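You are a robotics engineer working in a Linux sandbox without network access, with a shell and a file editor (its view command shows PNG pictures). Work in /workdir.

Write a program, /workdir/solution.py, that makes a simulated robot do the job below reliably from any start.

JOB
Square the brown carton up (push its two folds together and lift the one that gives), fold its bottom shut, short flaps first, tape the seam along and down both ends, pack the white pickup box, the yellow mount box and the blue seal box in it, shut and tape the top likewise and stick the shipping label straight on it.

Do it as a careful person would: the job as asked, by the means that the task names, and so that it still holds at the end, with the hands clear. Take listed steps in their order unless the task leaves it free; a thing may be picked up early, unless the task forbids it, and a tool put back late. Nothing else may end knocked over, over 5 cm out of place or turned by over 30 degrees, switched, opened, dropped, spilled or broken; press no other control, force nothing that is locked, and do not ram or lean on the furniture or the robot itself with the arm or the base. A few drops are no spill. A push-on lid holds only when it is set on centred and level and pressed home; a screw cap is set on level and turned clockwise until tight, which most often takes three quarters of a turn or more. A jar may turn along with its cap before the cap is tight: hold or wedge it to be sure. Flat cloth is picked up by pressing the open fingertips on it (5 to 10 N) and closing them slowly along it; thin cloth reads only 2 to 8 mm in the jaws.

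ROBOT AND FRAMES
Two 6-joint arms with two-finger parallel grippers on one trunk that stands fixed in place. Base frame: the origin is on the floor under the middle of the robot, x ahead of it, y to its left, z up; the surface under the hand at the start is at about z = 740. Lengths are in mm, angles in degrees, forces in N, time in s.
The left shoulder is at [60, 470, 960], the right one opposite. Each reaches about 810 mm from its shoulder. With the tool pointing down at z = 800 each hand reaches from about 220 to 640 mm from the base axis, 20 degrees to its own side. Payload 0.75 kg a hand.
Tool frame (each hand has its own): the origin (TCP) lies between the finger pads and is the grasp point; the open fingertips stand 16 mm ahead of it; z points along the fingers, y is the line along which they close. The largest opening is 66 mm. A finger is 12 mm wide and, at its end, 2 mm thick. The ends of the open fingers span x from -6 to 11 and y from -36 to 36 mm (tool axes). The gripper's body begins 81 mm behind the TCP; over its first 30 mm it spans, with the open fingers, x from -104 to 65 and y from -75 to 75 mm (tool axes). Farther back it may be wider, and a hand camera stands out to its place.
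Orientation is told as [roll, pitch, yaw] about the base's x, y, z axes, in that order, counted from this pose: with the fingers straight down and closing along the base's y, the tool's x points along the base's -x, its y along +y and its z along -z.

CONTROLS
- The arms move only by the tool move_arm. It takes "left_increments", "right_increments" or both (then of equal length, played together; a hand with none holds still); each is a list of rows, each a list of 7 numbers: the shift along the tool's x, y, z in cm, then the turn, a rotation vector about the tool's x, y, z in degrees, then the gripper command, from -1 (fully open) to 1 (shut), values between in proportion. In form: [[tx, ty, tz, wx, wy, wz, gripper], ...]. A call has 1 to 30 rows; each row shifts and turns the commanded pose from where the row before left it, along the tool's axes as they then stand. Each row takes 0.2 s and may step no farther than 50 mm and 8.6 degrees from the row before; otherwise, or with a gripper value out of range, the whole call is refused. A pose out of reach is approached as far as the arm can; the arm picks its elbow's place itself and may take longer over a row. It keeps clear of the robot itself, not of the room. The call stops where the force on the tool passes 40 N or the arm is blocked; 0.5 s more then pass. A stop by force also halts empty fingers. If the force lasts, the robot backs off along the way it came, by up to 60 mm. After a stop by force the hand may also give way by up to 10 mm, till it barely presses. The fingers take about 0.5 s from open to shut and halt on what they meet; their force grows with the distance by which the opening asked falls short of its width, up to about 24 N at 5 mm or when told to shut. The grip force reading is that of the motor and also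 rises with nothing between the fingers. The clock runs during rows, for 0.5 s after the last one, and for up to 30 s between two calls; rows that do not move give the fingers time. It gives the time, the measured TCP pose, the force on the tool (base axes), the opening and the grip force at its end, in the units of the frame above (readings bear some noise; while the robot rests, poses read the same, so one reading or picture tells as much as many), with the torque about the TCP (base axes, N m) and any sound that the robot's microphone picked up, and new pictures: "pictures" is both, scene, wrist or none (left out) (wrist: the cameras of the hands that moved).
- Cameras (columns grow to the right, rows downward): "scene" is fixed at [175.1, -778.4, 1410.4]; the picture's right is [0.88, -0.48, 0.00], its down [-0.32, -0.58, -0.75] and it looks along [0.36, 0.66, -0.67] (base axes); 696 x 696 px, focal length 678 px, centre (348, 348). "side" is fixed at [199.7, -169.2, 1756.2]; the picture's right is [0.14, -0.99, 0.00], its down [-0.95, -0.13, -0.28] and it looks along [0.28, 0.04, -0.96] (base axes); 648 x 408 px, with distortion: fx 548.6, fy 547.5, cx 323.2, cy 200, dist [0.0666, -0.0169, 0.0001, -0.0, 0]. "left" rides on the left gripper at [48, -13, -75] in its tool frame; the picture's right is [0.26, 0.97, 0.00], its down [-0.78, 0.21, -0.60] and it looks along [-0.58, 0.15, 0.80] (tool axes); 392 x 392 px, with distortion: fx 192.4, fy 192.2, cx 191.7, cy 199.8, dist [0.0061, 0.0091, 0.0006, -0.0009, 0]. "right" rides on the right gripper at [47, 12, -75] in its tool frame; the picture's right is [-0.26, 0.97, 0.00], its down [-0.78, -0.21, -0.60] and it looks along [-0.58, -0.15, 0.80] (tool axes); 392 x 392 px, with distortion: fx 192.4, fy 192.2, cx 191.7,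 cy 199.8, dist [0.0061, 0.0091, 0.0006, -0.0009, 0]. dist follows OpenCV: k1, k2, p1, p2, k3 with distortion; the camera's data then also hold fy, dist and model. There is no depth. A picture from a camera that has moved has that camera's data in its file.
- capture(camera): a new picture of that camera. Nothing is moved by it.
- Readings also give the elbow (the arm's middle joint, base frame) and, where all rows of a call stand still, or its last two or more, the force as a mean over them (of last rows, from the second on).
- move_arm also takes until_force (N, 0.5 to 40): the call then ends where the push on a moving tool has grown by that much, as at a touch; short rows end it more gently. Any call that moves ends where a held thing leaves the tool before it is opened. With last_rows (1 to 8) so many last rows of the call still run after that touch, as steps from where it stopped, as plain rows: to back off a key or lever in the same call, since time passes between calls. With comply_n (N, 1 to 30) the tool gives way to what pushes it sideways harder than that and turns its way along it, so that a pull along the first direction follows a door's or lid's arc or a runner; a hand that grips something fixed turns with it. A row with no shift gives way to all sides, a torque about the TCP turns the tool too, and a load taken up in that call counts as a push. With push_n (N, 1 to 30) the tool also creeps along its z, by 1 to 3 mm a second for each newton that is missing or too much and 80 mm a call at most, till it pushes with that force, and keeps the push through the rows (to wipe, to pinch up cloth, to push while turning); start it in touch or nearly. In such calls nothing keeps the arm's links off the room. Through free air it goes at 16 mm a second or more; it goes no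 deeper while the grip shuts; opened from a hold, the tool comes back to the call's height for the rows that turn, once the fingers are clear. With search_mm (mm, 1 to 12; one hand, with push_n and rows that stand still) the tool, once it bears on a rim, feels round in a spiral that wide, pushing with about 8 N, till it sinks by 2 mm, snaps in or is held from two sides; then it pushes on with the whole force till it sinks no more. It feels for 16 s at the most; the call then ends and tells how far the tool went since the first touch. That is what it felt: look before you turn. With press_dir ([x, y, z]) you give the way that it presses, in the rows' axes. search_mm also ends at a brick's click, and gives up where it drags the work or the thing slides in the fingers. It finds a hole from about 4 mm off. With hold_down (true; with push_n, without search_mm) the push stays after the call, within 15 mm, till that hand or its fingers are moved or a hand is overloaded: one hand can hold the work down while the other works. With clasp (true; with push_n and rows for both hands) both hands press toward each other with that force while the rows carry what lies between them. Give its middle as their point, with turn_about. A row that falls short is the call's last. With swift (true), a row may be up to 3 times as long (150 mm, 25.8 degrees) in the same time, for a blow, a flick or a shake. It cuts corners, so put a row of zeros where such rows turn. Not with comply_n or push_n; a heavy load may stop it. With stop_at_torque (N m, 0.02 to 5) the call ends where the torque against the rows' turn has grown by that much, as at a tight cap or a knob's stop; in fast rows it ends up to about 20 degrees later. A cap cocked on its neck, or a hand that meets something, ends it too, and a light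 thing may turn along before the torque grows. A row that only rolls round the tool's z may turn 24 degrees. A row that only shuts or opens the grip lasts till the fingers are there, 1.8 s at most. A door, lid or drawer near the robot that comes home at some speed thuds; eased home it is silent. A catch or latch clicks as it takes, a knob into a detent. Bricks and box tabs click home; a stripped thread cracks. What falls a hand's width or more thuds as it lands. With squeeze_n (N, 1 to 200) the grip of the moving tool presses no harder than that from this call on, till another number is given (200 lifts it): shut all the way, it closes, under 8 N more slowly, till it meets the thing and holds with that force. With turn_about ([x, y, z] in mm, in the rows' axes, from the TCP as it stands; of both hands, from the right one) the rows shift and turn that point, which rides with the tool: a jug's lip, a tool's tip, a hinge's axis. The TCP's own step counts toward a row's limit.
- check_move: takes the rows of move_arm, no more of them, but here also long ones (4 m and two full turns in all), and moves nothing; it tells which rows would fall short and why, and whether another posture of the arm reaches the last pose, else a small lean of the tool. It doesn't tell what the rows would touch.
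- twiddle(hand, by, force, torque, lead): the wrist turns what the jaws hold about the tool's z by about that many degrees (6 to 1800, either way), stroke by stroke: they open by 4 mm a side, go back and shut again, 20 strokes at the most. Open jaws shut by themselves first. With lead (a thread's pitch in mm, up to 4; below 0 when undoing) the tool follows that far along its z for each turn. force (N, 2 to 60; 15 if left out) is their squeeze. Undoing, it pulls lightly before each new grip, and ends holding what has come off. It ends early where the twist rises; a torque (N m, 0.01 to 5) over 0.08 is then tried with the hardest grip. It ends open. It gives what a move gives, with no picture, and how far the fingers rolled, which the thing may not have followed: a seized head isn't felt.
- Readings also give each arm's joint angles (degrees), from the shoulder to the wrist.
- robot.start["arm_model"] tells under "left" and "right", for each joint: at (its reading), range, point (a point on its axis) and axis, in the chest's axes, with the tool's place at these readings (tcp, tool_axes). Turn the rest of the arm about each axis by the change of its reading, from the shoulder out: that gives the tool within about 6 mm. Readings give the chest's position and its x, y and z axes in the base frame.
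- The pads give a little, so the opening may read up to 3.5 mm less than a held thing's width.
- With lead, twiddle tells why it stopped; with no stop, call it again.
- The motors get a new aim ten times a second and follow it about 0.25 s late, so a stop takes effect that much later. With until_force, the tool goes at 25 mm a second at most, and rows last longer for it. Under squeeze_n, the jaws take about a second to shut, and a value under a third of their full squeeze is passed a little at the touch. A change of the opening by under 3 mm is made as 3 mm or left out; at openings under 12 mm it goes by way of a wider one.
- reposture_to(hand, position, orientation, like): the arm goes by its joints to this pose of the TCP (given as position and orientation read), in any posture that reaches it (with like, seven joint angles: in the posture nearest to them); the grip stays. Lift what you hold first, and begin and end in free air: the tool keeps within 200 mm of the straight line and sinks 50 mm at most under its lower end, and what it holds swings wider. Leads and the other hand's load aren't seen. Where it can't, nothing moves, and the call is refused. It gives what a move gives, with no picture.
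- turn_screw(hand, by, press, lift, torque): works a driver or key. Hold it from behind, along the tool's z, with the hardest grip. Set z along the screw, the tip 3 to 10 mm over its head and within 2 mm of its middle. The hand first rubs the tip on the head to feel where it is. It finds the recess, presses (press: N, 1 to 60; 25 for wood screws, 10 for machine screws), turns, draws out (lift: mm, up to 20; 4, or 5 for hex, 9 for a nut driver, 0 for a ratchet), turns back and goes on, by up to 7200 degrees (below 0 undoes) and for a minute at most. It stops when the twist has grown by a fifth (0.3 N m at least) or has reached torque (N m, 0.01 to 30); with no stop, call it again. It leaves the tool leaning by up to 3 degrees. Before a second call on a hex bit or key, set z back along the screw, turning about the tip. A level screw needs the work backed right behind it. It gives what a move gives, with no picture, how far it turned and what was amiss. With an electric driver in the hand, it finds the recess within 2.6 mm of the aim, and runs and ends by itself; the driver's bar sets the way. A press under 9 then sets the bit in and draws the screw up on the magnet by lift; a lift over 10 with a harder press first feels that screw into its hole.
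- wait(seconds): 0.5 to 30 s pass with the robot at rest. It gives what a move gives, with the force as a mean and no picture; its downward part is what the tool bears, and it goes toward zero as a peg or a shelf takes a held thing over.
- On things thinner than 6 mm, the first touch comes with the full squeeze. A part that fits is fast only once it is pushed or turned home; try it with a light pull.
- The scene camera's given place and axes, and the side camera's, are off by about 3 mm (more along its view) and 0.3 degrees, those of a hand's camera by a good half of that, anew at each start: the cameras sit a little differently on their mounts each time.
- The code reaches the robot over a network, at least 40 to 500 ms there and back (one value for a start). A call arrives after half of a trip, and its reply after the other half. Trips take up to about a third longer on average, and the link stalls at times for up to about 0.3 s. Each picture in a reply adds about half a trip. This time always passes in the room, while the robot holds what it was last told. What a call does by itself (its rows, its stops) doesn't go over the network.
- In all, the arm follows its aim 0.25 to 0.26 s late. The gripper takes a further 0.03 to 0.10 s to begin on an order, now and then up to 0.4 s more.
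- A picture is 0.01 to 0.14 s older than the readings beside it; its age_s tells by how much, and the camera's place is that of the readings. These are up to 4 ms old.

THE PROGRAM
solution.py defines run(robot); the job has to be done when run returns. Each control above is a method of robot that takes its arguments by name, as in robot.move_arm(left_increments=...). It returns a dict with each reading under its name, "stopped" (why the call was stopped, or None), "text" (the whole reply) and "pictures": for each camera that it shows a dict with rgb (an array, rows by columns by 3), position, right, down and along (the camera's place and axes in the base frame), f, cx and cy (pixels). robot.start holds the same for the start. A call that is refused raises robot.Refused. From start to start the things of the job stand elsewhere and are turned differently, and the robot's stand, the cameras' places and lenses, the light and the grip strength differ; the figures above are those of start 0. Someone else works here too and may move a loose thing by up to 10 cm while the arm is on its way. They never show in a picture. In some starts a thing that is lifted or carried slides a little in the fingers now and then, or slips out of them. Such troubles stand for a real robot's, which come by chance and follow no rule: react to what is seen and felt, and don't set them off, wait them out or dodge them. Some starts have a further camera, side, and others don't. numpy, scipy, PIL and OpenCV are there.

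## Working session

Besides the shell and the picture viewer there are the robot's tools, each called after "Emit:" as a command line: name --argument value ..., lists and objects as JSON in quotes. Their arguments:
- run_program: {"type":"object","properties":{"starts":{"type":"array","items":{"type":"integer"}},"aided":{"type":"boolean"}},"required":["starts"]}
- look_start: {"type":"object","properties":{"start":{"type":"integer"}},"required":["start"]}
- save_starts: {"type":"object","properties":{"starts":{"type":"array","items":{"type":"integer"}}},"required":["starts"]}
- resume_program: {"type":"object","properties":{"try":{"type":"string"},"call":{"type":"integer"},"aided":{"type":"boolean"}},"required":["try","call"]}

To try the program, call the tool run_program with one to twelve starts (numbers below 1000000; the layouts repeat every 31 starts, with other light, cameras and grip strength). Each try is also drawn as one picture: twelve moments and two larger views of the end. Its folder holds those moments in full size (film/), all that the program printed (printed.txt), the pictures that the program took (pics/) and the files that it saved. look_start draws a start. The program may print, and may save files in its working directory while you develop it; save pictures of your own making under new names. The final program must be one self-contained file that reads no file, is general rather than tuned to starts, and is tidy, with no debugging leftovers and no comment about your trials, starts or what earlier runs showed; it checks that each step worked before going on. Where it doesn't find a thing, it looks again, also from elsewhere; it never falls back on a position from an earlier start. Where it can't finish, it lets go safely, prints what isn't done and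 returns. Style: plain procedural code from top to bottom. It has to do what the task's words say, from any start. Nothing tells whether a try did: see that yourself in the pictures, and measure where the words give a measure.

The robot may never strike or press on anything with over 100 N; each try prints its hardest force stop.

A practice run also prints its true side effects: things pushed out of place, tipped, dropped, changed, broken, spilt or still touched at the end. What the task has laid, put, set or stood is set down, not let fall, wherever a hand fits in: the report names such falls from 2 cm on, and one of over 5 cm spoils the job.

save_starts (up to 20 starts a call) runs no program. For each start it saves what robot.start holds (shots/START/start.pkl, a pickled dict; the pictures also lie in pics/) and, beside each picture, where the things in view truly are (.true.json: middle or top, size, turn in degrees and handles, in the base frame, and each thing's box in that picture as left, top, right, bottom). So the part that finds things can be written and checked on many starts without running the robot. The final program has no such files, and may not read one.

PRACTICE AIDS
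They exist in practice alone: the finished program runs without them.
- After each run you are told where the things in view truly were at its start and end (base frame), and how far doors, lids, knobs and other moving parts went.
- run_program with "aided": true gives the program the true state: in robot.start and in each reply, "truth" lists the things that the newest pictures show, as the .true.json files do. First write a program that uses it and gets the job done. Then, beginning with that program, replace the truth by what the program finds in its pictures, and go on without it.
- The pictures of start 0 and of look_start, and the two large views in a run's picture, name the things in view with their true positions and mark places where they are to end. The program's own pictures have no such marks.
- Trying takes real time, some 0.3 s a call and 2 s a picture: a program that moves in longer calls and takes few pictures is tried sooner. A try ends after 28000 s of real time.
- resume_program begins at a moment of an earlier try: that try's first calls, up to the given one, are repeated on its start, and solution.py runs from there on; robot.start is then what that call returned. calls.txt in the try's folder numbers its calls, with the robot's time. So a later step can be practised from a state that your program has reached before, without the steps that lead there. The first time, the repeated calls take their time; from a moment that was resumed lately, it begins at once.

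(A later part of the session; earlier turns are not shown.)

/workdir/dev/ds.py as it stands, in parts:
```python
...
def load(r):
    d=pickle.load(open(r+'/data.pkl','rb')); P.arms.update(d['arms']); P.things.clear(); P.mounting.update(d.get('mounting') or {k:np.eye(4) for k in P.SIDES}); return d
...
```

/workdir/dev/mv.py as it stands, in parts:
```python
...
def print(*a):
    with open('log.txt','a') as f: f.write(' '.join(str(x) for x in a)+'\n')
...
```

```bash
cd /workdir; W=210 dev/l 086 'SAY|GAVE|ERROR| tape |STOP [^t]' 40 | cut -c1-230
```

```text
== 086_start1
82 140 tape gun [468 243 -97] 0.61 0.42 838 err [-7 9 1]
82 140 >> pick tape gun left
86 150 tape gun [468 244 -97] 0.70 0.96 138 err [-7 10 1]
91 158 tape gun [468 242 -97] 0.63 0.84 118 err [-7 8 1]
363 688 >> pick tape gun left
368 699 tape gun [560 302 -67] 0.68 0.96 158 err [-8 12 1]
374 707 tape gun [560 302 -67] 0.67 0.70 99 err [-8 12 1]
478 903 tape 40 42 47 48 49 54 58 57 62 65 67 69 70 69 68 68 67 68 69 68 68 53 52 50 50 55 52 50 53
479 903 scene tape true [383 -2 -93] z866 sk88 lB90
752 1476 >> pick tape gun left
756 1485 tape gun [564 300 -68] 0.66 0.94 136 err [-9 12 0]
761 1492 tape gun [564 300 -68] 0.66 0.70 99 err [-9 12 0]
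836 1638 STOP stopped in row 8 (left hand): the held thing left the tool; the commanded pose is now the measured o
866 1695 tape 15 7 11 22 35 42 49 50 50 50 50 47 20 7 2 2 2 4 24 44 30 6 5 8 6 42 55 33 4
867 1695 scene tape true  sk87 
897 1761 >> pick tape gun left
901 1766 tape gun [567 301 -68] 0.67 0.94 134 err [-9 12 1]
905 1773 tape gun [567 302 -68] 0.66 0.77 119 err [-9 13 1]
983 1926 STOP stopped in row 7 (right hand): the held thing left the tool; the commanded pose is now the measured 
1013 1982 tape 44 44 47 48 51 51 53 57 53 52 50 52 51 50 50 51 51 52 55 53 40 53 53 50 52 53 45 3 1
1014 1982 scene tape true  sk87 
1043 2048 >> pick tape gun left
1047 2053 tape gun [570 303 -69] 0.67 0.95 134 err [-8 13 1]
1052 2060 tape gun [570 303 -69] 0.64 0.73 100 err [-8 13 1]
1128 2209 STOP stopped in row 7 (left hand): the held thing left the tool; the commanded pose is now the measured o
1158 2266 tape 25 28 29 38 42 51 53 55 53 51 52 53 53 52 52 52 52 54 55 54 48 34 33 36 33 51 48 2 2
1159 2266 scene tape true  sk87 
1159 2266 SAY The tape seems to have a gap. 
1246 2421 >> pick tape gun left
1250 2429 tape gun [575 303 -70] 0.66 0.94 133 err [-8 13 -0]
1256 2437 tape gun [575 302 -70] 0.62 0.76 99 err [-8 12 0]
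1266 2450 STOP stopped in row 1 (left hand): the held thing left the tool; the commanded pose is now the measured o
1266 2450 SAY Taking it up again: the tape gun slipped out of the left hand. [('<lambda>', 2140), ('put', 1215), ('go', 450), ('settle', 441), ('move', 381), ('check_grips', 291)]
1268 2452 >> pick tape gun left
1272 2457 tape gun [442 246 -97] 0.73 0.90 124 err [-6 9 0]
1275 2460 tape gun [442 246 -97] 0.68 0.93 173 err [-6 9 0]
1280 2466 tape gun [441 245 -97] 0.64 0.82 118 err [-7 8 0]
== 086_start11
83 160 tape gun [543 347 -75] 0.69 0.66 625 err [2 3 -0]
412 815 >> pick tape gun left
416 822 tape gun [544 347 -76] 0.61 0.90 133 err [3 3 -1]
422 830 tape gun [544 347 -75] 0.63 0.83 123 err [3 3 -0]
525 1044 tape 41 42 43 46 47 45 48 50 47 43 40 26 26 28 26 26 26 26 27 24 19 47 45 49 44 55 54 55 57
526 1044 scene tape true  sk88 
799 1631 >> pick tape gun left
804 1644 tape gun [544 347 -76] 0.57 0.93 150 err [2 3 -1]
809 1652 tape gun [544 347 -76] 0.61 0.84 122 err [2 3 -1]
934 1898 SAY Could not shut and tape its top: the carton is not as expected. [('shut_and_tape', 1869), ('tape_is_whole', 1840), ('turn_to', 1585), ('swing', 1577), ('measure_carton', 1317)]
966 1962 tape 39 41 44 47 49 51 54 50 49 44 42 33 33 33 29 26 28 27 29 19 25 49 44 49 49 57 9 6 6
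967 1962 scene tape true  sk87 
997 2035 >> pick tape gun left
1001 2040 tape gun [546 346 -77] 0.63 0.93 137 err [3 3 -1]
1005 2046 tape gun [546 346 -76] 0.64 0.83 123 err [3 3 -0]
1084 2198 STOP stopped in row 8 (left hand): the held thing left the tool; the commanded pose is now the measured o
1114 2255 tape 42 41 45 49 46 49 50 49 46 45 40 38 36 36 29 30 31 32 33 30 26 48 50 45 52 56 57 58 57
1115 2255 scene tape true  sk87 
== 086_start12
83 153 tape gun [501 347 -84] 0.61 0.71 676 err [4 0 -0]
83 153 >> pick tape gun left
87 163 tape gun [502 346 -84] 0.71 0.94 144 err [5 -1 -0]
91 170 tape gun [502 346 -84] 0.52 0.84 122 err [5 -1 -0]
364 719 >> pick tape gun left
368 726 tape gun [540 360 -70] 0.54 0.93 134 err [4 0 -0]
373 733 tape gun [541 359 -70] 0.58 0.89 123 err [5 -1 -0]
475 929 tape 45 45 46 53 58 64 63 64 64 64 67 66 66 65 64 65 66 67 66 62 33 56 53 56 57 62 61 62 61
476 929 scene tape true  sk87 
718 1422 STOP stopped in row 1 (right hand): the held thing left the tool; the commanded pose is now the measured 
782 1566 >> pick tape gun left
786 1574 tape gun [546 357 -70] 0.72 0.95 135 err [4 -0 -0]
792 1582 tape gun [548 356 -70] 0.59 0.90 123 err [6 -1 -0]
892 1778 tape 51 46 51 51 58 60 61 60 60 57 56 57 58 56 56 57 56 57 60 59 37 60 61 60 58 63 62 61 58
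893 1778 scene tape true  sk87 
955 1872 >> pick tape gun left
959 1878 tape gun [553 353 -70] 0.55 0.93 155 err [4 -1 -0]
965 1885 tape gun [554 353 -71] 0.56 0.89 121 err [5 -1 -1]
== 086_start21
82 138 tape gun [437 233 -80] 0.70 0.46 845 err [13 2 -0]
82 138 >> pick tape gun left
86 149 tape gun [436 232 -80] 0.73 0.94 152 err [12 1 -0]
91 156 tape gun [437 230 -80] 0.65 0.90 119 err [13 -1 -0]
459 820 >> pick tape gun left
463 829 tape gun [562 342 -66] 0.67 0.94 148 err [13 0 -0]
469 836 tape gun [563 341 -66] 0.61 0.90 117 err [14 -1 -0]
573 1026 tape 48 49 47 47 47 40 41 40 40 42 44 47 48 52 53 53 54 55 57 60 41 44 44 48 45 54 56 56 54
574 1026 scene tape true  sk87 lB90
710 1277 STOP stopped (left hand): the arm was blocked (hand on the robot's body); the commanded pose is now the m
723 1289 STOP stopped (left hand): the arm was blocked (hand on the robot's body); the commanded pose is now the m
738 1304 SAY Could not pack the boxes: the yellow box could not be gripped. [('pack_boxes', 1979), ('pack', 1952), ('pick', 1181)]
780 1358 STOP stopped (left hand): the arm was blocked (hand on the robot's body); the commanded pose is now the m
806 1382 STOP stopped (left hand): the arm was blocked (hand on the robot's body); the commanded pose is now the m
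807 1384 SAY Could not pack the boxes: the yellow box could not be gripped. [('pack_boxes', 1979), ('pack', 1952), ('pick', 1181)]
836 1426 STOP stopped (left hand): the arm was blocked (hand on the robot's body); the commanded pose is now the m
838 1428 STOP stopped (left hand): the arm was blocked (hand on the robot's body); the commanded pose is now the m
851 1440 STOP stopped (left hand): the arm was blocked (hand on the robot's body); the commanded pose is now the m
864 1452 STOP stopped (left hand): the arm was blocked (hand on the robot's body); the commanded pose is now the m
875 1462 STOP stopped (left hand): the arm was blocked (hand on the robot's body); the commanded pose is now the m
877 1464 SAY Could not pack the boxes: the yellow box could not be gripped. [('pack_boxes', 1979), ('pack', 1952), ('pick', 1181)]
919 1518 STOP stopped (left hand): the arm was blocked (hand on the robot's body); the commanded pose is now the m
934 1532 STOP stopped (left hand): the arm was blocked (hand on the robot's body); the commanded pose is now the m
946 1543 STOP stopped in row 2 (left hand): the arm was blocked (hand on the robot's body); the commanded pose is 
946 1543 SAY Could not pack the boxes: stopped in row 2 (left hand): the arm was blocked (hand on the robot's body); the commanded pose is now the measured one. [('pack_boxes', 1979), ('pack', 1952), ('pick', 1
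947 1543 GAVE UP pack the boxes
== 086_start3
83 144 tape gun [576 260 -104] 0.66 0.63 743 err [6 -0 0]
83 144 >> pick tape gun left
87 153 tape gun [576 260 -104] 0.80 0.93 121 err [6 0 0]
92 160 tape gun [577 260 -104] 0.66 0.80 118 err [7 0 0]
323 598 STOP stopped in row 1 (right hand): the held thing left the tool; the commanded pose is now the measured 
367 683 >> pick tape gun left
371 693 tape gun [560 338 -60] 0.73 0.97 145 err [6 1 -1]
376 700 tape gun [559 340 -60] 0.67 0.70 105 err [5 3 -1]
482 890 tape 44 43 44 47 46 43 40 41 40 34 39 41 46 50 50 51 52 53 56 59 47 47 47 45 50 58 12 0 1
483 890 scene tape true  sk87 
512 951 >> pick tape gun left
516 956 tape gun [563 338 -60] 0.80 0.93 137 err [6 2 -0]
522 963 tape gun [563 339 -60] 0.63 0.73 109 err [6 3 -0]
631 1166 tape 42 47 46 49 52 45 41 43 37 35 39 41 46 51 52 54 55 56 59 61 46 45 45 46 44 58 57 55 57
632 1166 scene tape true  sk87 
923 1724 >> pick tape gun left
928 1735 tape gun [567 337 -61] 0.79 0.94 150 err [7 2 -0]
934 1742 tape gun [566 338 -61] 0.62 0.77 97 err [6 3 -0]
1008 1880 STOP stopped in row 7 (left hand): the held thing left the tool; the commanded pose is now the measured o
1038 1931 tape 44 47 47 45 45 43 43 44 45 44 47 49 50 50 52 54 54 56 60 58 54 50 48 47 48 2 3 3 1
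1039 1931 scene tape true  sk87 
1070 1998 >> pick tape gun left
1074 2003 tape gun [569 336 -62] 0.80 0.94 135 err [5 2 -1]
1079 2010 tape gun [569 337 -62] 0.67 0.72 102 err [5 3 -1]
1136 2096 STOP stopped in row 2 (left hand): the force on the tool passed its limit at 40 N (the readings are from 
1136 2096 SAY Could not shut and tape its top: stopped in row 2 (left hand): the force on the tool passed its limit at 40 N (the readings are from after the stop); the commanded pose is now the measured one. [(
1154 2122 STOP stopped in row 3 (left hand): the force on the tool passed its limit at 41 N (the readings are from 
1154 2122 SAY Could not shut and tape its top: stopped in row 3 (left hand): the force on the tool passed its limit at 41 N (the readings are from after the stop); the commanded pose is now the measured one. [(
1164 2132 STOP stopped in row 5 (left hand): the force on the tool passed its limit at 40 N (the readings are from 
1164 2132 SAY Could not shut and tape its top: stopped in row 5 (left hand): the force on the tool passed its limit at 40 N (the readings are from after the stop); the commanded pose is now the measured one. [(
1174 2143 STOP stopped in row 5 (left hand): the force on the tool passed its limit at 40 N (the readings are from 
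1174 2143 SAY Could not shut and tape its top: stopped in row 5 (left hand): the force on the tool passed its limit at 40 N (the readings are from after the stop); the commanded pose is now the measured one. [(
1175 2143 GAVE UP shut and tape its top
== 086_start4
83 180 tape gun [397 292 -89] 0.75 0.57 853 err [3 -2 -0]
83 180 >> pick tape gun left
87 195 tape gun [396 291 -89] 0.78 0.95 166 err [2 -3 -0]
91 202 tape gun [396 291 -89] 0.65 0.84 104 err [2 -3 -0]
323 737 STOP stopped in row 1 (right hand): the held thing left the tool; the commanded pose is now the measured 
366 843 >> pick tape gun left
370 854 tape gun [561 362 -60] 0.78 0.96 134 err [167 68 29]
376 864 tape gun [561 361 -60] 0.71 0.89 100 err [2 -2 -1]
483 1118 tape 53 54 59 56 54 56 57 55 56 55 56 55 53 54 55 54 52 54 54 55 45 59 61 58 60 3 5 5 3
484 1118 scene tape true [379 7 -91] z866 sk88 lB90
515 1196 >> pick tape gun left
519 1203 tape gun [564 362 -60] 0.78 0.95 135 err [3 -1 -1]
525 1213 tape gun [564 362 -60] 0.70 0.87 104 err [3 -1 -1]
628 1450 tape 51 55 53 60 62 68 67 69 68 69 69 72 70 69 69 68 70 68 69 68 47 59 59 62 64 64 62 61 63
629 1450 scene tape true [378 6 -91] z866 sk88 lB90
898 2110 >> pick tape gun left
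902 2120 tape gun [569 357 -61] 0.82 0.96 136 err [2 -2 -1]
907 2130 tape gun [570 357 -60] 0.69 0.86 100 err [3 -2 -0]
981 2300 STOP stopped in row 7 (left hand): the held thing left the tool; the commanded pose is now the measured o
1012 2370 tape 53 56 57 59 58 58 57 57 55 53 54 53 52 52 54 54 55 55 59 55 49 62 59 63 63 62 62 61 63
1013 2370 scene tape true  sk87 
1075 2486 >> pick tape gun left
1079 2494 tape gun [572 356 -60] 0.72 0.94 142 err [2 -2 -0]
1084 2502 tape gun [573 356 -61] 0.70 0.89 121 err [3 -2 -1]
== 086_start5
83 150 tape gun [524 236 -80] 0.60 0.55 897 err [-0 5 -0]
83 150 >> pick tape gun left
87 160 tape gun [524 236 -80] 0.78 0.95 156 err [0 5 -0]
93 169 tape gun [524 237 -80] 0.66 0.82 119 err [0 6 -0]
388 773 >> pick tape gun left
392 783 tape gun [561 300 -66] 0.70 0.94 145 err [-0 6 0]
397 791 tape gun [561 301 -66] 0.68 0.81 122 err [-0 7 -0]
508 1026 tape 44 45 47 50 51 54 57 56 53 53 60 61 65 63 67 67 67 67 67 65 71 47 50 45 47 61 31 1 1
509 1026 scene tape true  sk87 
539 1096 >> pick tape gun left
543 1102 tape gun [564 297 -67] 0.72 0.93 135 err [-0 6 -0]
548 1110 tape gun [564 298 -67] 0.68 0.80 123 err [0 7 -0]
659 1346 tape 42 48 49 52 54 57 57 61 52 57 60 61 64 65 65 66 67 70 68 64 73 52 41 47 49 62 29 2 5
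660 1346 scene tape true  sk87 
693 1426 >> pick tape gun left
697 1432 tape gun [567 294 -68] 0.73 0.94 136 err [-1 6 -0]
702 1440 tape gun [568 295 -68] 0.67 0.81 122 err [-0 7 -0]
811 1660 tape 45 47 46 48 52 56 56 59 55 57 59 61 64 64 65 68 62 67 66 64 69 44 46 44 45 59 9 2 1
812 1660 scene tape true  sk87 
812 1660 SAY The tape seems to have a gap. 
1089 2271 >> pick tape gun left
1094 2283 tape gun [569 287 -70] 0.68 0.94 149 err [-0 6 0]
1099 2291 tape gun [568 288 -70] 0.68 0.82 121 err [-1 7 -0]
1190 2471 >> pick tape gun left
1195 2483 tape gun [571 280 -71] 0.75 0.95 149 err [-0 5 -0]
1200 2491 tape gun [571 281 -71] 0.69 0.81 121 err [-0 6 -0]
1282 2657 STOP stopped in row 7 (right hand): the held thing left the tool; the commanded pose is now the measured 
1312 2716 tape 5 5 6 3 4 3 3 5 6 5 2 1 4 5 4 3 5 11 56 31 11 53 49 50 43 1 2 5 3
1313 2716 scene tape true  sk87 
1342 2783 >> pick tape gun left
1346 2789 tape gun [571 270 -73] 0.74 0.94 140 err [-0 6 -1]
1352 2798 tape gun [571 271 -73] 0.68 0.81 123 err [-0 7 -1]
1436 2965 STOP stopped in row 7 (right hand): the held thing left the tool; the commanded pose is now the measured 
1466 3024 tape 5 5 7 4 4 2 4 3 3 3 2 4 4 6 5 6 2 14 57 33 12 49 47 42 42 1 2 6 4
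1467 3024 scene tape true  sk87 
1467 3024 SAY The tape seems to have a gap. 
1527 3121 >> pick tape gun left
1531 3127 tape gun [572 262 -74] 0.72 0.94 149 err [-0 5 0]
1536 3134 tape gun [572 263 -74] 0.67 0.82 122 err [-0 6 -0]
== 086_start7
463 918 tape 57 58 54 57 61 58 59 59 62 62 66 66 63 64 66 64 65 67 65 68 70 48 45 50 41 60 60 56 56
464 918 scene tape true  sk87 
744 1515 >> pick tape gun left
749 1529 tape gun [565 393 -66] 0.80 0.94 149 err [3 4 -0]
754 1536 tape gun [564 393 -66] 0.68 0.84 107 err [2 4 -0]
863 1744 tape 53 77 74 47 87 91 78 323 174 283 325 314 301 299 254 39 63 54 27 56 58 3 2 2 2 0 3 1 2
864 1744 scene tape true  sk87 
893 1808 >> pick tape gun left
897 1814 tape gun [568 387 -68] 0.82 0.96 135 err [2 4 -1]
903 1821 tape gun [568 387 -67] 0.67 0.83 118 err [2 4 -0]
941 1882 SAY Could not shut and tape its top: the roller does not follow the carton. [('shut_and_tape', 1873), ('run_tape', 1814), ('roll', 1788)]
1016 2035 >> pick tape gun left
1021 2049 tape gun [577 375 -68] 0.79 0.95 144 err [3 4 0]
1026 2056 tape gun [577 375 -68] 0.71 0.87 121 err [3 4 0]
1137 2270 tape 61 83 73 55 86 80 66 282 289 303 324 332 329 298 265 38 59 60 41 46 45 53 50 51 58 2 4 3 3
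1138 2270 scene tape true  sk87 
1150 2302 STOP stopped in row 6 (left hand): the held thing left the tool; the commanded pose is now the measured o
1170 2343 >> pick tape gun left
1174 2349 tape gun [579 370 -69] 0.83 0.94 135 err [2 5 -0]
1180 2357 tape gun [579 370 -69] 0.69 0.84 122 err [2 5 0]
1217 2417 SAY Could not shut and tape its top: the roller does not follow the carton. [('shut_and_tape', 1873), ('run_tape', 1814), ('roll', 1788)]
1290 2568 >> pick tape gun left
1295 2581 tape gun [586 355 -68] 0.78 0.96 138 err [3 3 -0]
1300 2588 tape gun [585 356 -68] 0.71 0.83 108 err [2 4 -0]
1410 2800 tape 61 83 75 56 88 59 88 280 274 299 324 258 324 282 272 38 38 30 13 57 54 53 47 53 49 2 2 2 4
1411 2800 scene tape true  sk87 
1422 2828 STOP stopped in row 6 (left hand): the held thing left the tool; the commanded pose is now the measured o
1442 2866 >> pick tape gun left
1446 2871 tape gun [590 347 -69] 0.85 0.94 135 err [2 4 0]
1452 2879 tape gun [591 347 -69] 0.68 0.85 116 err [3 4 0]
1459 2891 STOP stopped in row 6 (left hand): the held thing left the tool; the commanded pose is now the measured o
1459 2891 SAY Taking it up again: the tape gun slipped out of the left hand. [('approach', 1794), ('travel', 560), ('move', 381), ('check_grips', 291)]
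1461 2893 >> pick tape gun left
1465 2899 tape gun [500 378 -65] 0.73 0.93 134 err [3 3 -0]
1468 2902 tape gun [499 378 -64] 0.83 0.98 165 err [2 3 1]
1472 2908 tape gun [499 379 -64] 0.72 0.89 114 err [2 4 1]
1516 2986 STOP stopped in row 4 (left hand): the force on the tool passed its limit at 40 N (the readings are from 
1516 2986 SAY Could not shut and tape its top: stopped in row 4 (left hand): the force on the tool passed its limit at 40 N (the readings are from after the stop); the commanded pose is now the measured one. [(
1579 3111 SAY Could not shut and tape its top: the carton is not as expected. [('measure_carton', 1317)]
1580 3111 GAVE UP shut and tape its top
== 086_start8
83 190 tape gun [652 331 -72] 0.63 0.75 588 err [-2 1 -0]
413 952 >> pick tape gun left
418 966 tape gun [654 331 -73] 0.82 0.95 164 err [-0 1 -1]
424 976 tape gun [653 332 -73] 0.60 0.65 107 err [-1 2 -1]
531 1223 tape 69 70 69 68 68 69 67 66 69 69 72 69 46 45 41 35 18 17 20 17 35 60 61 67 66 1 4 3 3
532 1223 scene tape true [418 31 -93] z866 sk88 lB90
561 1304 >> pick tape gun left
565 1310 tape gun [660 322 -73] 0.71 0.90 136 err [-2 2 -0]
571 1322 tape gun [662 323 -73] 0.58 0.70 121 err [-0 3 0]
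680 1574 tape 54 58 56 59 61 56 56 59 50 51 47 46 43 43 43 43 44 44 45 41 26 68 63 67 67 60 59 59 57
681 1574 scene tape true [418 32 -91] z866 sk88 lB90
788 1840 SAY Could not pack the boxes: the right hand cannot reach [396.  -2. 799.]. [('pack_boxes', 1979), ('pack', 1967), ('move', 370), ('orders_for', 339)]
900 2099 STOP stopped in row 1 (left hand): the held thing left the tool; the commanded pose is now the measured o
965 2265 >> pick tape gun left
969 2276 tape gun [665 318 -74] 0.74 0.90 141 err [-2 2 -1]
976 2296 tape gun [665 319 -74] 0.66 0.67 111 err [-2 3 -1]
1061 2489 STOP stopped in row 8 (left hand): the held thing left the tool; the commanded pose is now the measured o
1091 2555 tape 55 57 60 59 61 60 62 57 57 56 55 47 46 47 44 47 48 47 50 45 37 67 71 69 66 4 5 5 5
1092 2555 scene tape true  sk87 
1121 2629 >> pick tape gun left
1125 2636 tape gun [672 313 -74] 0.76 0.89 141 err [-2 1 -0]
1131 2647 tape gun [673 315 -74] 0.58 0.73 118 err [-1 3 -0]
1213 2835 STOP stopped in row 7 (right hand): the held thing left the tool; the commanded pose is now the measured 
1243 2901 tape 51 58 59 58 59 61 57 53 52 54 51 50 45 45 42 46 47 47 48 45 29 66 71 71 71 2 4 2 3
1244 2901 scene tape true  sk87 
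1254 2931 STOP stopped in row 6 (left hand): the held thing left the tool; the commanded pose is now the measured o
1275 2982 >> pick tape gun left
1279 2988 tape gun [678 310 -74] 0.82 0.89 141 err [-2 1 0]
1284 2998 tape gun [679 311 -74] 0.62 0.71 120 err [-1 2 -0]
1365 3189 STOP stopped in row 7 (right hand): the held thing left the tool; the commanded pose is now the measured 
1395 3255 tape 56 60 57 58 57 61 55 53 48 48 46 44 45 40 38 38 38 41 40 39 40 69 69 69 71 5 7 5 4
1396 3255 scene tape true  sk87 
1396 3255 SAY The tape seems to have a gap. 
1457 3373 >> pick tape gun left
1461 3380 tape gun [683 307 -75] 0.73 0.91 127 err [-1 2 -1]
1467 3389 tape gun [684 307 -75] 0.65 0.73 123 err [0 2 -1]
== 086_start9
93 164 tape gun [516 342 -82] 0.65 0.67 96 err [0 3 -0]
367 679 >> pick tape gun left
371 685 tape gun [562 357 -67] 0.76 0.95 135 err [-1 3 0]
376 692 tape gun [563 360 -67] 0.67 0.77 123 err [-0 6 0]
481 882 tape 61 56 53 54 58 57 58 58 56 55 55 56 54 54 54 52 52 52 53 52 55 51 52 52 52 56 2 4 2
482 882 scene tape true [376 5 -92] z866 sk88 lB90
510 943 >> pick tape gun left
514 948 tape gun [568 356 -67] 0.76 0.93 135 err [-1 3 -0]
519 954 tape gun [569 359 -67] 0.65 0.73 120 err [-0 6 0]
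627 1159 tape 59 57 53 53 56 57 59 58 56 56 57 56 55 54 54 54 53 54 55 54 56 50 49 50 51 55 7 1 1
628 1159 scene tape true [377 5 -92] z866 sk88 lB90
657 1220 >> pick tape gun left
661 1225 tape gun [573 359 -68] 0.74 0.93 134 err [-1 3 -1]
665 1231 tape gun [574 361 -67] 0.65 0.71 115 err [-0 5 -0]
771 1421 tape 60 55 53 53 56 57 57 59 56 57 54 54 54 52 53 51 51 53 53 53 55 54 55 53 53 55 3 1 1
772 1421 scene tape true  sk87 
772 1421 SAY The tape seems to have a gap. 
892 1654 STOP stopped in row 6 (left hand): the held thing left the tool; the commanded pose is now the measured o
892 1654 SAY Could not pack the boxes: the yellow box slipped out of the left hand. [('pack_boxes', 1979), ('pack', 1952), ('pick', 1177), ('move', 381), ('check_grips', 291)]
1094 2032 >> pick tape gun left
1099 2044 tape gun [580 360 -68] 0.75 0.84 151 err [1 3 0]
1103 2049 tape gun [579 362 -68] 0.67 0.70 99 err [0 5 0]
1207 2237 tape 60 57 51 50 51 54 56 58 59 59 49 49 57 53 50 48 49 50 51 50 51 58 58 57 60 53 37 2 1
1208 2237 scene tape true  sk87 
1238 2304 >> pick tape gun left
1242 2309 tape gun [583 362 -68] 0.77 0.92 133 err [-1 3 -0]
1247 2316 tape gun [583 364 -68] 0.64 0.72 119 err [-1 5 -0]
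1326 2457 STOP stopped in row 6 (right hand): the held thing left the tool; the commanded pose is now the measured 
1356 2508 tape 59 55 52 51 56 58 60 58 59 58 61 61 57 53 51 51 50 52 51 50 49 60 56 59 59 56 42 4 3
1357 2508 scene tape true  sk87 
1368 2537 STOP stopped in row 5 (right hand): the held thing left the tool; the commanded pose is now the measured 
1388 2577 >> pick tape gun left
1392 2582 tape gun [588 362 -69] 0.76 0.94 135 err [-1 3 -1]
1396 2587 tape gun [589 365 -68] 0.66 0.70 122 err [0 6 -0]
1471 2723 STOP stopped in row 8 (left hand): the held thing left the tool; the commanded pose is now the measured o
1501 2775 tape 58 54 51 50 54 54 59 57 60 60 58 49 56 51 49 49 50 52 52 52 49 54 56 56 54 52 50 53 53
1502 2775 scene tape true  sk87 
1561 2857 >> pick tape gun left
1565 2863 tape gun [595 360 -69] 0.72 0.90 145 err [-1 2 0]
1570 2869 tape gun [596 363 -69] 0.64 0.75 116 err [-0 5 0]
```

```bash
cd /workdir; cat dev/tapef.py; grep -n "ROLLER\b.*=\|ROLLER_RADIUS.*=\|GUN_SHAPE" -A4 dev/p/1a_shapes.py | head -40
```

```text
# tapef.py RUN.. : roller place, lean, estimated force on the carton (seam frame) per call of run_tape
import sys,glob,pickle,numpy as np,prog as P
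f=lambda v:' '.join('%.0f'%x for x in v)
for run in sys.argv[1:]:
  for dd in glob.glob(f'/workdir/runs/{run}*'):
    d=pickle.load(open(dd+'/data.pkl','rb')); P.arms.update(d['arms']); P.mounting.update(d['mounting']); L=d['log']; S=None; print(dd[-11:])
    for i,(c,n,tag,r,sent) in enumerate(L[:-1]):
        if tag!='run_tape' or 'left_position' not in r: 
            if tag!='run_tape': S=None
            continue
        if S is None: S=P.seam_frame(pickle.load(open(f'{dd}/ck{max(k for k in map(lambda p:int(p.split(chr(47))[-1][2:-4]),glob.glob(dd+chr(47)+"ck*")) if k<c)}.pkl','rb'))['things'][P.CARTON].frame); print(' pass',c)
        a=P.arms['left']; a.read=q=L[i+1][4]['left']; P.take_readings(r); T,pts,ax=P.chain('left',P.joints_now('left')); G=T@P.gun_hold(33); p=P.apply(G,P.ROLLER)
        J=np.cross(ax,p-pts)/1000; tq=np.radians(q-a.read)*P.STIFFNESS; w=1/(np.radians(P.FRICTION+.15)*P.STIFFNESS)
        F=np.linalg.lstsq(J*w[:,None],tq*w,rcond=None)[0]@S[:3,:3]; g=(P.inverse(S)@G); p=P.apply(P.inverse(S),p)
        if abs(p[1])<12 and np.abs(q-sent['left']).max()>.01 and p[0]>float(__import__('os').environ.get('X0',-130)): print('  %d [%s] l%.0f F[%s] o%.1f %s'%(c,f(p),P.bearing((-g[2,0],-g[0,0])),f(F),r['left_opening'],(r.get('heard') or '')[:14]))
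87:ROLLER, ROLLER_RADIUS = np.array([141.5, -50.5, 29]), 12.0
88-SHAPES = {
89-    GUN: disc((37, 7.5), 55, 0, 58, 4) + [cuboid((-153, -31, 14), (-22, -9, 44)), cuboid((-45, -40, 0), (125, 0, 4)),
90-                                          cuboid((90, -45, 0), (135, -20, 56)), *disc(ROLLER[:2], ROLLER_RADIUS, 0, 56, 2)],
91-    FEEDER: [cuboid((-33, -60, 0), (85, 60, 75)), LABEL],
```

```bash
cd /workdir; cat > dev/far.py <<'E'
# far.py RUN [x0]: per tape pass, the roller notes from x>=x0 on, with sounds, and the result of the check
import sys,glob,re,pickle
x0=float(sys.argv[2]) if len(sys.argv)>2 else 90; x1=float(sys.argv[3]) if len(sys.argv)>3 else 999
for dd in sorted(glob.glob(f'/workdir/runs/{sys.argv[1]}*')):
    op={c:r.get('left_opening') for c,n,t,r,s in pickle.load(open(dd+'/data.pkl','rb'))['log']}
    out=None
    for l in open(dd+'/log.txt'):
        w=l.split()
        if w[2]=='>>' and w[3]=='run_tape': out=[dd.split('start')[1]+'@'+w[0]]
        if out is None: continue
        if w[2]=='roller':
            v=[list(map(int,x.split())) for x in re.findall(r'\[(.*?)\]',l)]
            if x1>=v[0][0]>=x0 and (v[0][0]<150): out.append('%d,%d%s%s'%(v[1][0],v[1][2],'r'*('rip' in l),'S'*('snap' in l)))
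        if w[2]=='tape' and w[3]!='gun': print(*out,'|',''.join('#' if int(x)>=10 else '.' for x in w[3:] if x!='nan')[-8:]); out=None
        elif w[2]=='SAY': print(*out,'| SAY'); out=None
E
python3 dev/far.py 086
```

```text
1@363 90,19r 87,18 109,16r 129,9 124,6 125,-14r 124,-28 124,-52r 132,-61 | ########
1@752 91,15rS 89,15 111,13r 129,6 126,6 126,6 127,3 131,-4 140,-30 126,-79rS 143,-79 | ....###.
1@897 92,15 88,14r 110,13r 130,6 130,5 130,5 131,3 132,0 132,-2 145,-34 128,-82rS 142,-77 | ######..
1@1043 92,16 89,15 111,15r 130,6 128,6 128,6 130,4 131,0 133,-6 131,-61rS 129,-71 143,-69 | ######..
11@412 90,15r 85,15 111,13r 130,3 128,-8r 126,-20r 126,-50r 134,-62 | ########
11@799 91,14r 88,14 111,13r 130,5 123,6 123,5 124,3 127,-3 135,-26 124,-91rS 144,-86 | SAY
11@997 90,15 88,14 111,13r 130,3 127,3 127,3 127,-19r 128,-31 127,-52rS 132,-60 | ########
12@364 93,16 88,16 110,14r 129,4 128,-8r 126,-21 126,-51r 133,-60 | ########
12@782 89,16 86,15 111,13r 130,4 130,-9r 128,-23 128,-50 134,-60rS | ########
21@459 93,15r 85,17 106,19r 132,3 127,-11r 125,-22 124,-49r 133,-59 | ########
3@367 93,19 88,17 110,16r 129,8 128,9 129,8 130,5 134,-3 130,-59r 130,-73 143,-69 | ######..
3@512 92,18 89,18 111,15r 129,6 127,7 127,6 127,-25r 126,-33 126,-49 131,-59 | ########
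3@923 92,17 92,14 112,14r 130,8 130,6 130,6 131,4 132,1 135,-7 131,-60rS 130,-73 144,-69 | ####....
3@1070 124,10 125,11 133,15 139,11 134,11 128,11 128,11 126,10 97,-13S 66,-24 68,-24 | SAY
4@366 90,16 87,16 110,14r 130,6 128,8 127,8 130,1 131,-2 143,-35 148,-61 176,-70 | ####....
4@515 92,21 89,18 111,18r 129,9 129,8 129,-19r 128,-29r 127,-48 126,-51 134,-61 | ########
4@898 92,15 88,14 113,13r 129,2 126,-9r 125,-25r 123,-50rS 130,-59 | ########
5@388 90,20 89,17 112,15r 129,11 129,10 131,7 138,-8 148,-35 156,-57 | ######..
5@539 92,20 87,17 110,15r 129,10 127,11 129,7 134,-3 149,-42 154,-56 159,-84r | ######..
5@693 94,21r 88,18 111,16r 129,11 129,10 130,7 137,-8 147,-35 158,-62 168,-87r | #####...
5@1190 90,21 89,17 111,16 127,15 100,6 102,-4 80,-21 108,-94 160,-92 121,-13 | ####....
5@1342 92,21 89,17 110,15 129,13 132,9 134,4 137,-4 150,-35 161,-65 163,-83 | ####....
7@346 91,18r 88,16 110,14r 129,5 126,-14 126,-24r 127,-56r 142,-61 | ########
7@744 92,18 87,16 110,14 130,6 128,-13 128,-33 128,-50 144,-62 | ........
7@893 | SAY
7@1016 91,18 89,15 112,15 129,8 127,9 129,6 132,-1 145,-35 153,-58 151,-87 | ####....
7@1170 | SAY
7@1290 89,18 89,16 110,14 129,6 128,8 129,7 132,-40 130,-48 130,-61 149,-60 | ####....
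7@1442 | SAY
8@413 92,20 88,18r 113,17 126,16 100,8r 101,-1 82,-49r 79,-52 137,-80 121,-20 | ####....
8@561 90,17 88,16 112,14r 128,7 126,5 126,-32r 128,-38r 129,-57 147,-62 | ########
8@965 91,16 89,14 114,13r 129,6 127,8 128,5 129,1 133,-8 143,-33 156,-65 150,-81 | ####....
8@1121 90,16 89,14r 112,14 128,10 129,7r 130,5 133,-3 144,-32 155,-60 155,-87 | ####....
8@1275 91,16 92,14 112,13r 129,7 127,7 128,5 131,-2 143,-32 154,-61 152,-85 | ####....
9@367 93,18 88,18r 109,16r 130,9 129,9 129,8 133,1 134,-2 146,-34 131,-89r 151,-87 | #####...
9@510 92,17r 89,17 111,16r 129,8 125,8 125,7 126,5 129,-2 139,-29 152,-66r 149,-92S | #####...
9@657 91,18r 88,17 111,15r 129,7 123,8 123,7 124,5 127,-1 137,-30 125,-98r 146,-90 | #####...
9@1094 92,16r 88,15 111,14r 130,5 124,6 125,6 125,3 128,-3 136,-22 126,-93rS 143,-88 | ######..
9@1238 89,15r 88,14 110,13r 129,3 126,5 126,5 127,3 129,-2 139,-28 128,-91rS 145,-84 | ######..
9@1388 88,16r 87,15 111,13r 129,5 128,0r 126,-32 125,-52rS 134,-60 | ########
```

```bash
cd /workdir; for s in 5 7; do echo == $s; awk -v a=$([ $s = 5 ] && echo 1050 || echo 700) -v b=$([ $s = 5 ] && echo 1200 || echo 850) '$1>=a && $1<=b' runs/086_start$s/log.txt | grep -v "scene\|tape gun" | cut -c1-130 | sed 's/roller //' ; done
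```

```text
== 5
1061 2210 brown carton [376 3 -135 92 -15 38] 1.15 true [377 -1 -135] z792 sk88 bB90 fB90 lB90 rB90 bT-14 fT35 lT88 rT82
1076 2240 back flap down [52 -37 2] [54 -35 9]
1086 2264 long flaps [-13 23 3] [53 -37 2]
1088 2271 held [53 2 -2]
1089 2271 >> run_tape
1109 2315 [-50 165 -45] [-50 165 -43] [0 0 -2] 
1110 2318 [-50 109 -45] [-49 113 -46] [-0 -3 -1] 
1111 2319 [-50 109 -45] [-50 110 -46] [-1 -3 0] 
1112 2321 [-110 125 -45] [-105 121 -42] [-4 -0 -2] 
1113 2323 [-165 115 -40] [-156 105 -34] [-11 6 -6] 
1114 2325 [-165 0 -30] [-173 7 -33] [-5 1 -4] 
1115 2327 [-142 0 -52] [-146 4 -62] [-3 -1 3] 
1116 2328 [-142 0 -52] [-142 3 -58] [-3 -3 7] 
1117 2329 [-142 0 -52] [-144 1 -53] [-2 -4 8] 
1118 2331 [-126 0 -52] [-123 -6 -49] [-2 0 6] 
1119 2332 [-123 0 -30] [-123 -2 -33] [-2 1 8] 
1120 2334 [-123 0 -8] [-128 -2 -9] [-2 3 9] 
1121 2335 [-123 0 -52] [-125 -5 -37] [-2 6 -2] 
1122 2337 [-123 0 -30] [-132 2 -39] [-2 5 5] 
1123 2338 [-123 0 -30] [-130 1 -34] [-2 4 8] 
1124 2339 [-123 0 -8] [-132 -1 -10] [-2 5 9] 
1125 2341 [-123 0 -52] [-128 -1 -36] [-2 6 -1] 
1126 2342 [-123 0 -30] [-131 -0 -36] [-2 6 3] 
1127 2344 [-123 0 -8] [-137 -0 -14] [-2 6 7] rip
1128 2347 [-123 0 16] [-110 4 25] [-2 3 0] 
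1129 2348 [-101 0 18] [-102 3 23] [-1 1 0] 
1130 2349 [-95 0 16] [-105 1 21] [6 1 0] 
1131 2350 [-95 0 16] [-95 0 20] [6 1 0] 
1134 2356 heard snap
1134 2356 [-30 0 20] [-13 -2 20] [0 1 0] snap
1135 2359 [30 0 20] [43 -1 21] [-4 2 0] 
1136 2361 [84 0 20] [95 -0 20] [-8 2 0] 
1142 2371 [92 0 20] [90 0 20] [-7 1 0] 
1143 2374 [96 0 20] [89 3 16] [-5 -1 0] 
1144 2375 [112 0 20] [110 1 15] [-4 -1 0] 
1145 2377 [128 0 8] [129 -3 11] [-5 1 -2] 
1146 2379 [126 0 -6] [130 -5 9] [0 4 -12] 
1147 2380 [126 0 -6] [131 -5 5] [0 8 -20] 
1148 2382 [126 0 -6] [135 -1 -5] [0 8 -21] 
1149 2383 [135 0 -28] [147 0 -35] [0 8 -16] 
1150 2385 [135 0 -52] [160 1 -68] [0 8 -5] 
1151 2386 [147 0 -52] [160 7 -81] [0 3 5] 
1152 2389 [175 0 -45] [172 2 -43] [0 1 4] 
1153 2391 [195 0 50] [192 1 49] [2 1 5] 
1154 2392 >> put left
1172 2432 brown carton [374 -1 -135 90 54 56] 1.11 true [376 -2 -135] z792 sk88 bB90 fB90 lB90 bT53 fT53 lT89 rT89
1173 2432 >> shut_long_flaps
1180 2449 back flap down [51 -34 2] [54 -35 9]
1187 2464 long flaps [-14 24 3] [51 -34 2]
1189 2471 held [52 3 -2]
1190 2471 >> run_tape
== 7
714 1454 brown carton [376 3 -135 92 -16 36] 1.17 true [374 1 -136] z792 sk88 bB90 fB90 lB90 bT-15 fT35 lT88 rT82
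730 1483 back flap down [52 -38 4] [54 -35 9]
741 1508 long flaps [-14 24 3] [52 -38 4]
743 1515 held [52 3 -1]
744 1515 >> run_tape
761 1553 [-50 165 -45] [-52 164 -43] [1 1 -2] 
762 1556 [-50 109 -45] [-48 115 -46] [0 -4 -1] 
763 1557 [-50 109 -45] [-49 111 -45] [-0 -5 -1] 
764 1559 [-110 125 -45] [-108 121 -42] [-1 -2 -3] 
765 1561 [-165 115 -40] [-147 105 -36] [-12 5 -5] 
766 1563 [-165 0 -30] [-173 6 -32] [-7 1 -4] 
767 1565 [-142 0 -52] [-147 -0 -56] [-3 1 -1] 
768 1566 [-126 0 -52] [-126 -0 -59] [-3 2 4] rip
769 1568 [-126 0 -30] [-127 2 -36] [-3 0 8] 
770 1569 [-126 0 -8] [-128 -1 -9] [-3 1 9] 
771 1571 [-126 0 -52] [-127 -6 -37] [-3 6 -1] 
772 1572 [-126 0 -30] [-128 1 -40] [-3 5 5] 
773 1573 [-126 0 -30] [-131 3 -36] [-3 2 10] 
774 1574 [-126 0 -8] [-133 -1 -8] [-3 3 9] 
775 1576 [-126 0 -52] [-127 -4 -36] [-3 5 -1] 
776 1578 [-126 0 -30] [-136 1 -38] [-3 5 5] 
777 1578 [-126 0 -30] [-132 2 -36] [-3 3 9] 
778 1580 [-126 0 -8] [-135 -1 -10] [-3 4 10] 
779 1583 [-126 0 16] [-113 3 22] [-3 2 5] 
780 1584 [-104 0 18] [-105 3 24] [-2 -0 5] 
781 1585 [-98 0 16] [-107 -0 18] [5 -0 0] 
782 1586 [-98 0 16] [-98 1 18] [4 -1 0] 
785 1592 heard snap
785 1592 [-30 0 18] [-16 -4 18] [-1 0 0] snap
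786 1594 [30 0 18] [41 -2 19] [-4 1 0] 
787 1596 [84 0 18] [91 2 18] [-7 0 0] 
793 1605 [92 0 18] [92 -1 18] [-7 1 0] 
794 1608 [96 0 18] [87 3 16] [-4 -2 0] 
795 1610 [112 0 18] [110 -0 14] [-3 -2 0] 
796 1611 [128 0 6] [130 -2 6] [-4 -0 -0] 
797 1613 [126 0 -6] [128 -0 -13] [0 -0 4] 
798 1614 [128 0 -28] [128 -1 -33] [0 1 8] 
799 1616 [128 0 -52] [128 -1 -50] [0 1 6] 
800 1617 [140 0 -52] [144 2 -62] [0 0 14] 
801 1620 [168 0 -45] [168 1 -37] [0 -1 8] 
802 1622 [188 0 48] [187 1 48] [1 -1 8] 
803 1623 >> put left
821 1660 brown carton [378 4 -135 97] 1.05 true [372 -1 -136] z792 sk87 bB90 fB90 lB90 bT53 fT53 lT89 rT89
822 1660 >> tape_is_whole
822 1660 >> swing
824 1667 short [23] 24 34
846 1715 brown carton [382 -1 -91 94] 1.11 true [380 -1 -91] z792 sk87 bB90 fB90 lB90 bT53 fT53 lT89 rT89
```

```bash
cd /workdir; ls runs/086_start5/*.jpg | xargs -n1 basename | tr '\n' ' '; cat dev/crop.py; python3 - <<'E'
import cv2,glob,numpy as np
ims=[]
for s,cs in ((5,(1173,1313,1467)),(7,(822,1138)),(1,(867,))):
    for c in cs:
        f=sorted(glob.glob(f'/workdir/runs/086_start{s}/s*.jpg'),key=lambda f:abs(int(f.split('/')[-1][1:5])-c))[0]
        im=cv2.imread(f)[200:440,130:400]; im=cv2.resize(im,None,fx=1.5,fy=1.5,interpolation=cv2.INTER_CUBIC); cv2.putText(im,f'{s} '+f.split('/')[-1][:12],(5,20),0,.6,(0,255,255),2); ims.append(im)
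cv2.imwrite('/tmp/a.png',np.vstack([np.hstack(ims[:3]),np.hstack(ims[3:])]))
E
```

```text
s0186_brown_carton.jpg s0211_brown_carton.jpg s0250_brown_carton.jpg s0281_brown_carton.jpg s0310_brown_carton.jpg s0331_brown_carton.jpg s0359_brown_carton.jpg s0388_held.jpg s0465_brown_carton.jpg s0492_brown_carton.jpg s0509_tape.jpg s0533_brown_carton.jpg s0616_brown_carton.jpg s0643_brown_carton.jpg s0660_tape.jpg s0686_brown_carton.jpg s0771_brown_carton.jpg s0795_brown_carton.jpg s0812_tape.jpg s0841_brown_carton.jpg s0870_brown_carton.jpg s0892_brown_carton.jpg s0915_packed.jpg s0944_packed.jpg s0971_packed.jpg s0987_brown_carton.jpg s1008_brown_carton.jpg s1038_brown_carton.jpg s1062_brown_carton.jpg s1089_held.jpg s1173_brown_carton.jpg s1190_held.jpg s1271_brown_carton.jpg s1296_brown_carton.jpg s1313_tape.jpg s1336_brown_carton.jpg s1424_brown_carton.jpg s1450_brown_carton.jpg s1467_tape.jpg s1482_peeled.jpg s1508_laid.jpg s1552_end.jpg # crop.py RUN call call ... : crops of the scene jpgs round the carton -> /tmp/a.png
import sys,glob,os
from PIL import Image
d=glob.glob(f'/workdir/runs/{sys.argv[1]}*')[0]; box=tuple(map(int,os.environ.get('B','250,100,650,500').split(',')))
ims=[Image.open(glob.glob(f'{d}/s{int(c):04d}*')[0]).crop(box) for c in sys.argv[2:]]; n=min(len(ims),3); s=int(os.environ.get('S',1200//max(n,2)))
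w=Image.new('RGB',(s*n,s*((len(ims)+n-1)//n)))
for i,im in enumerate(ims): w.paste(im.resize((s,s),Image.LANCZOS),(s*(i%n),s*(i//n)))
w.save('/tmp/a.png')
```

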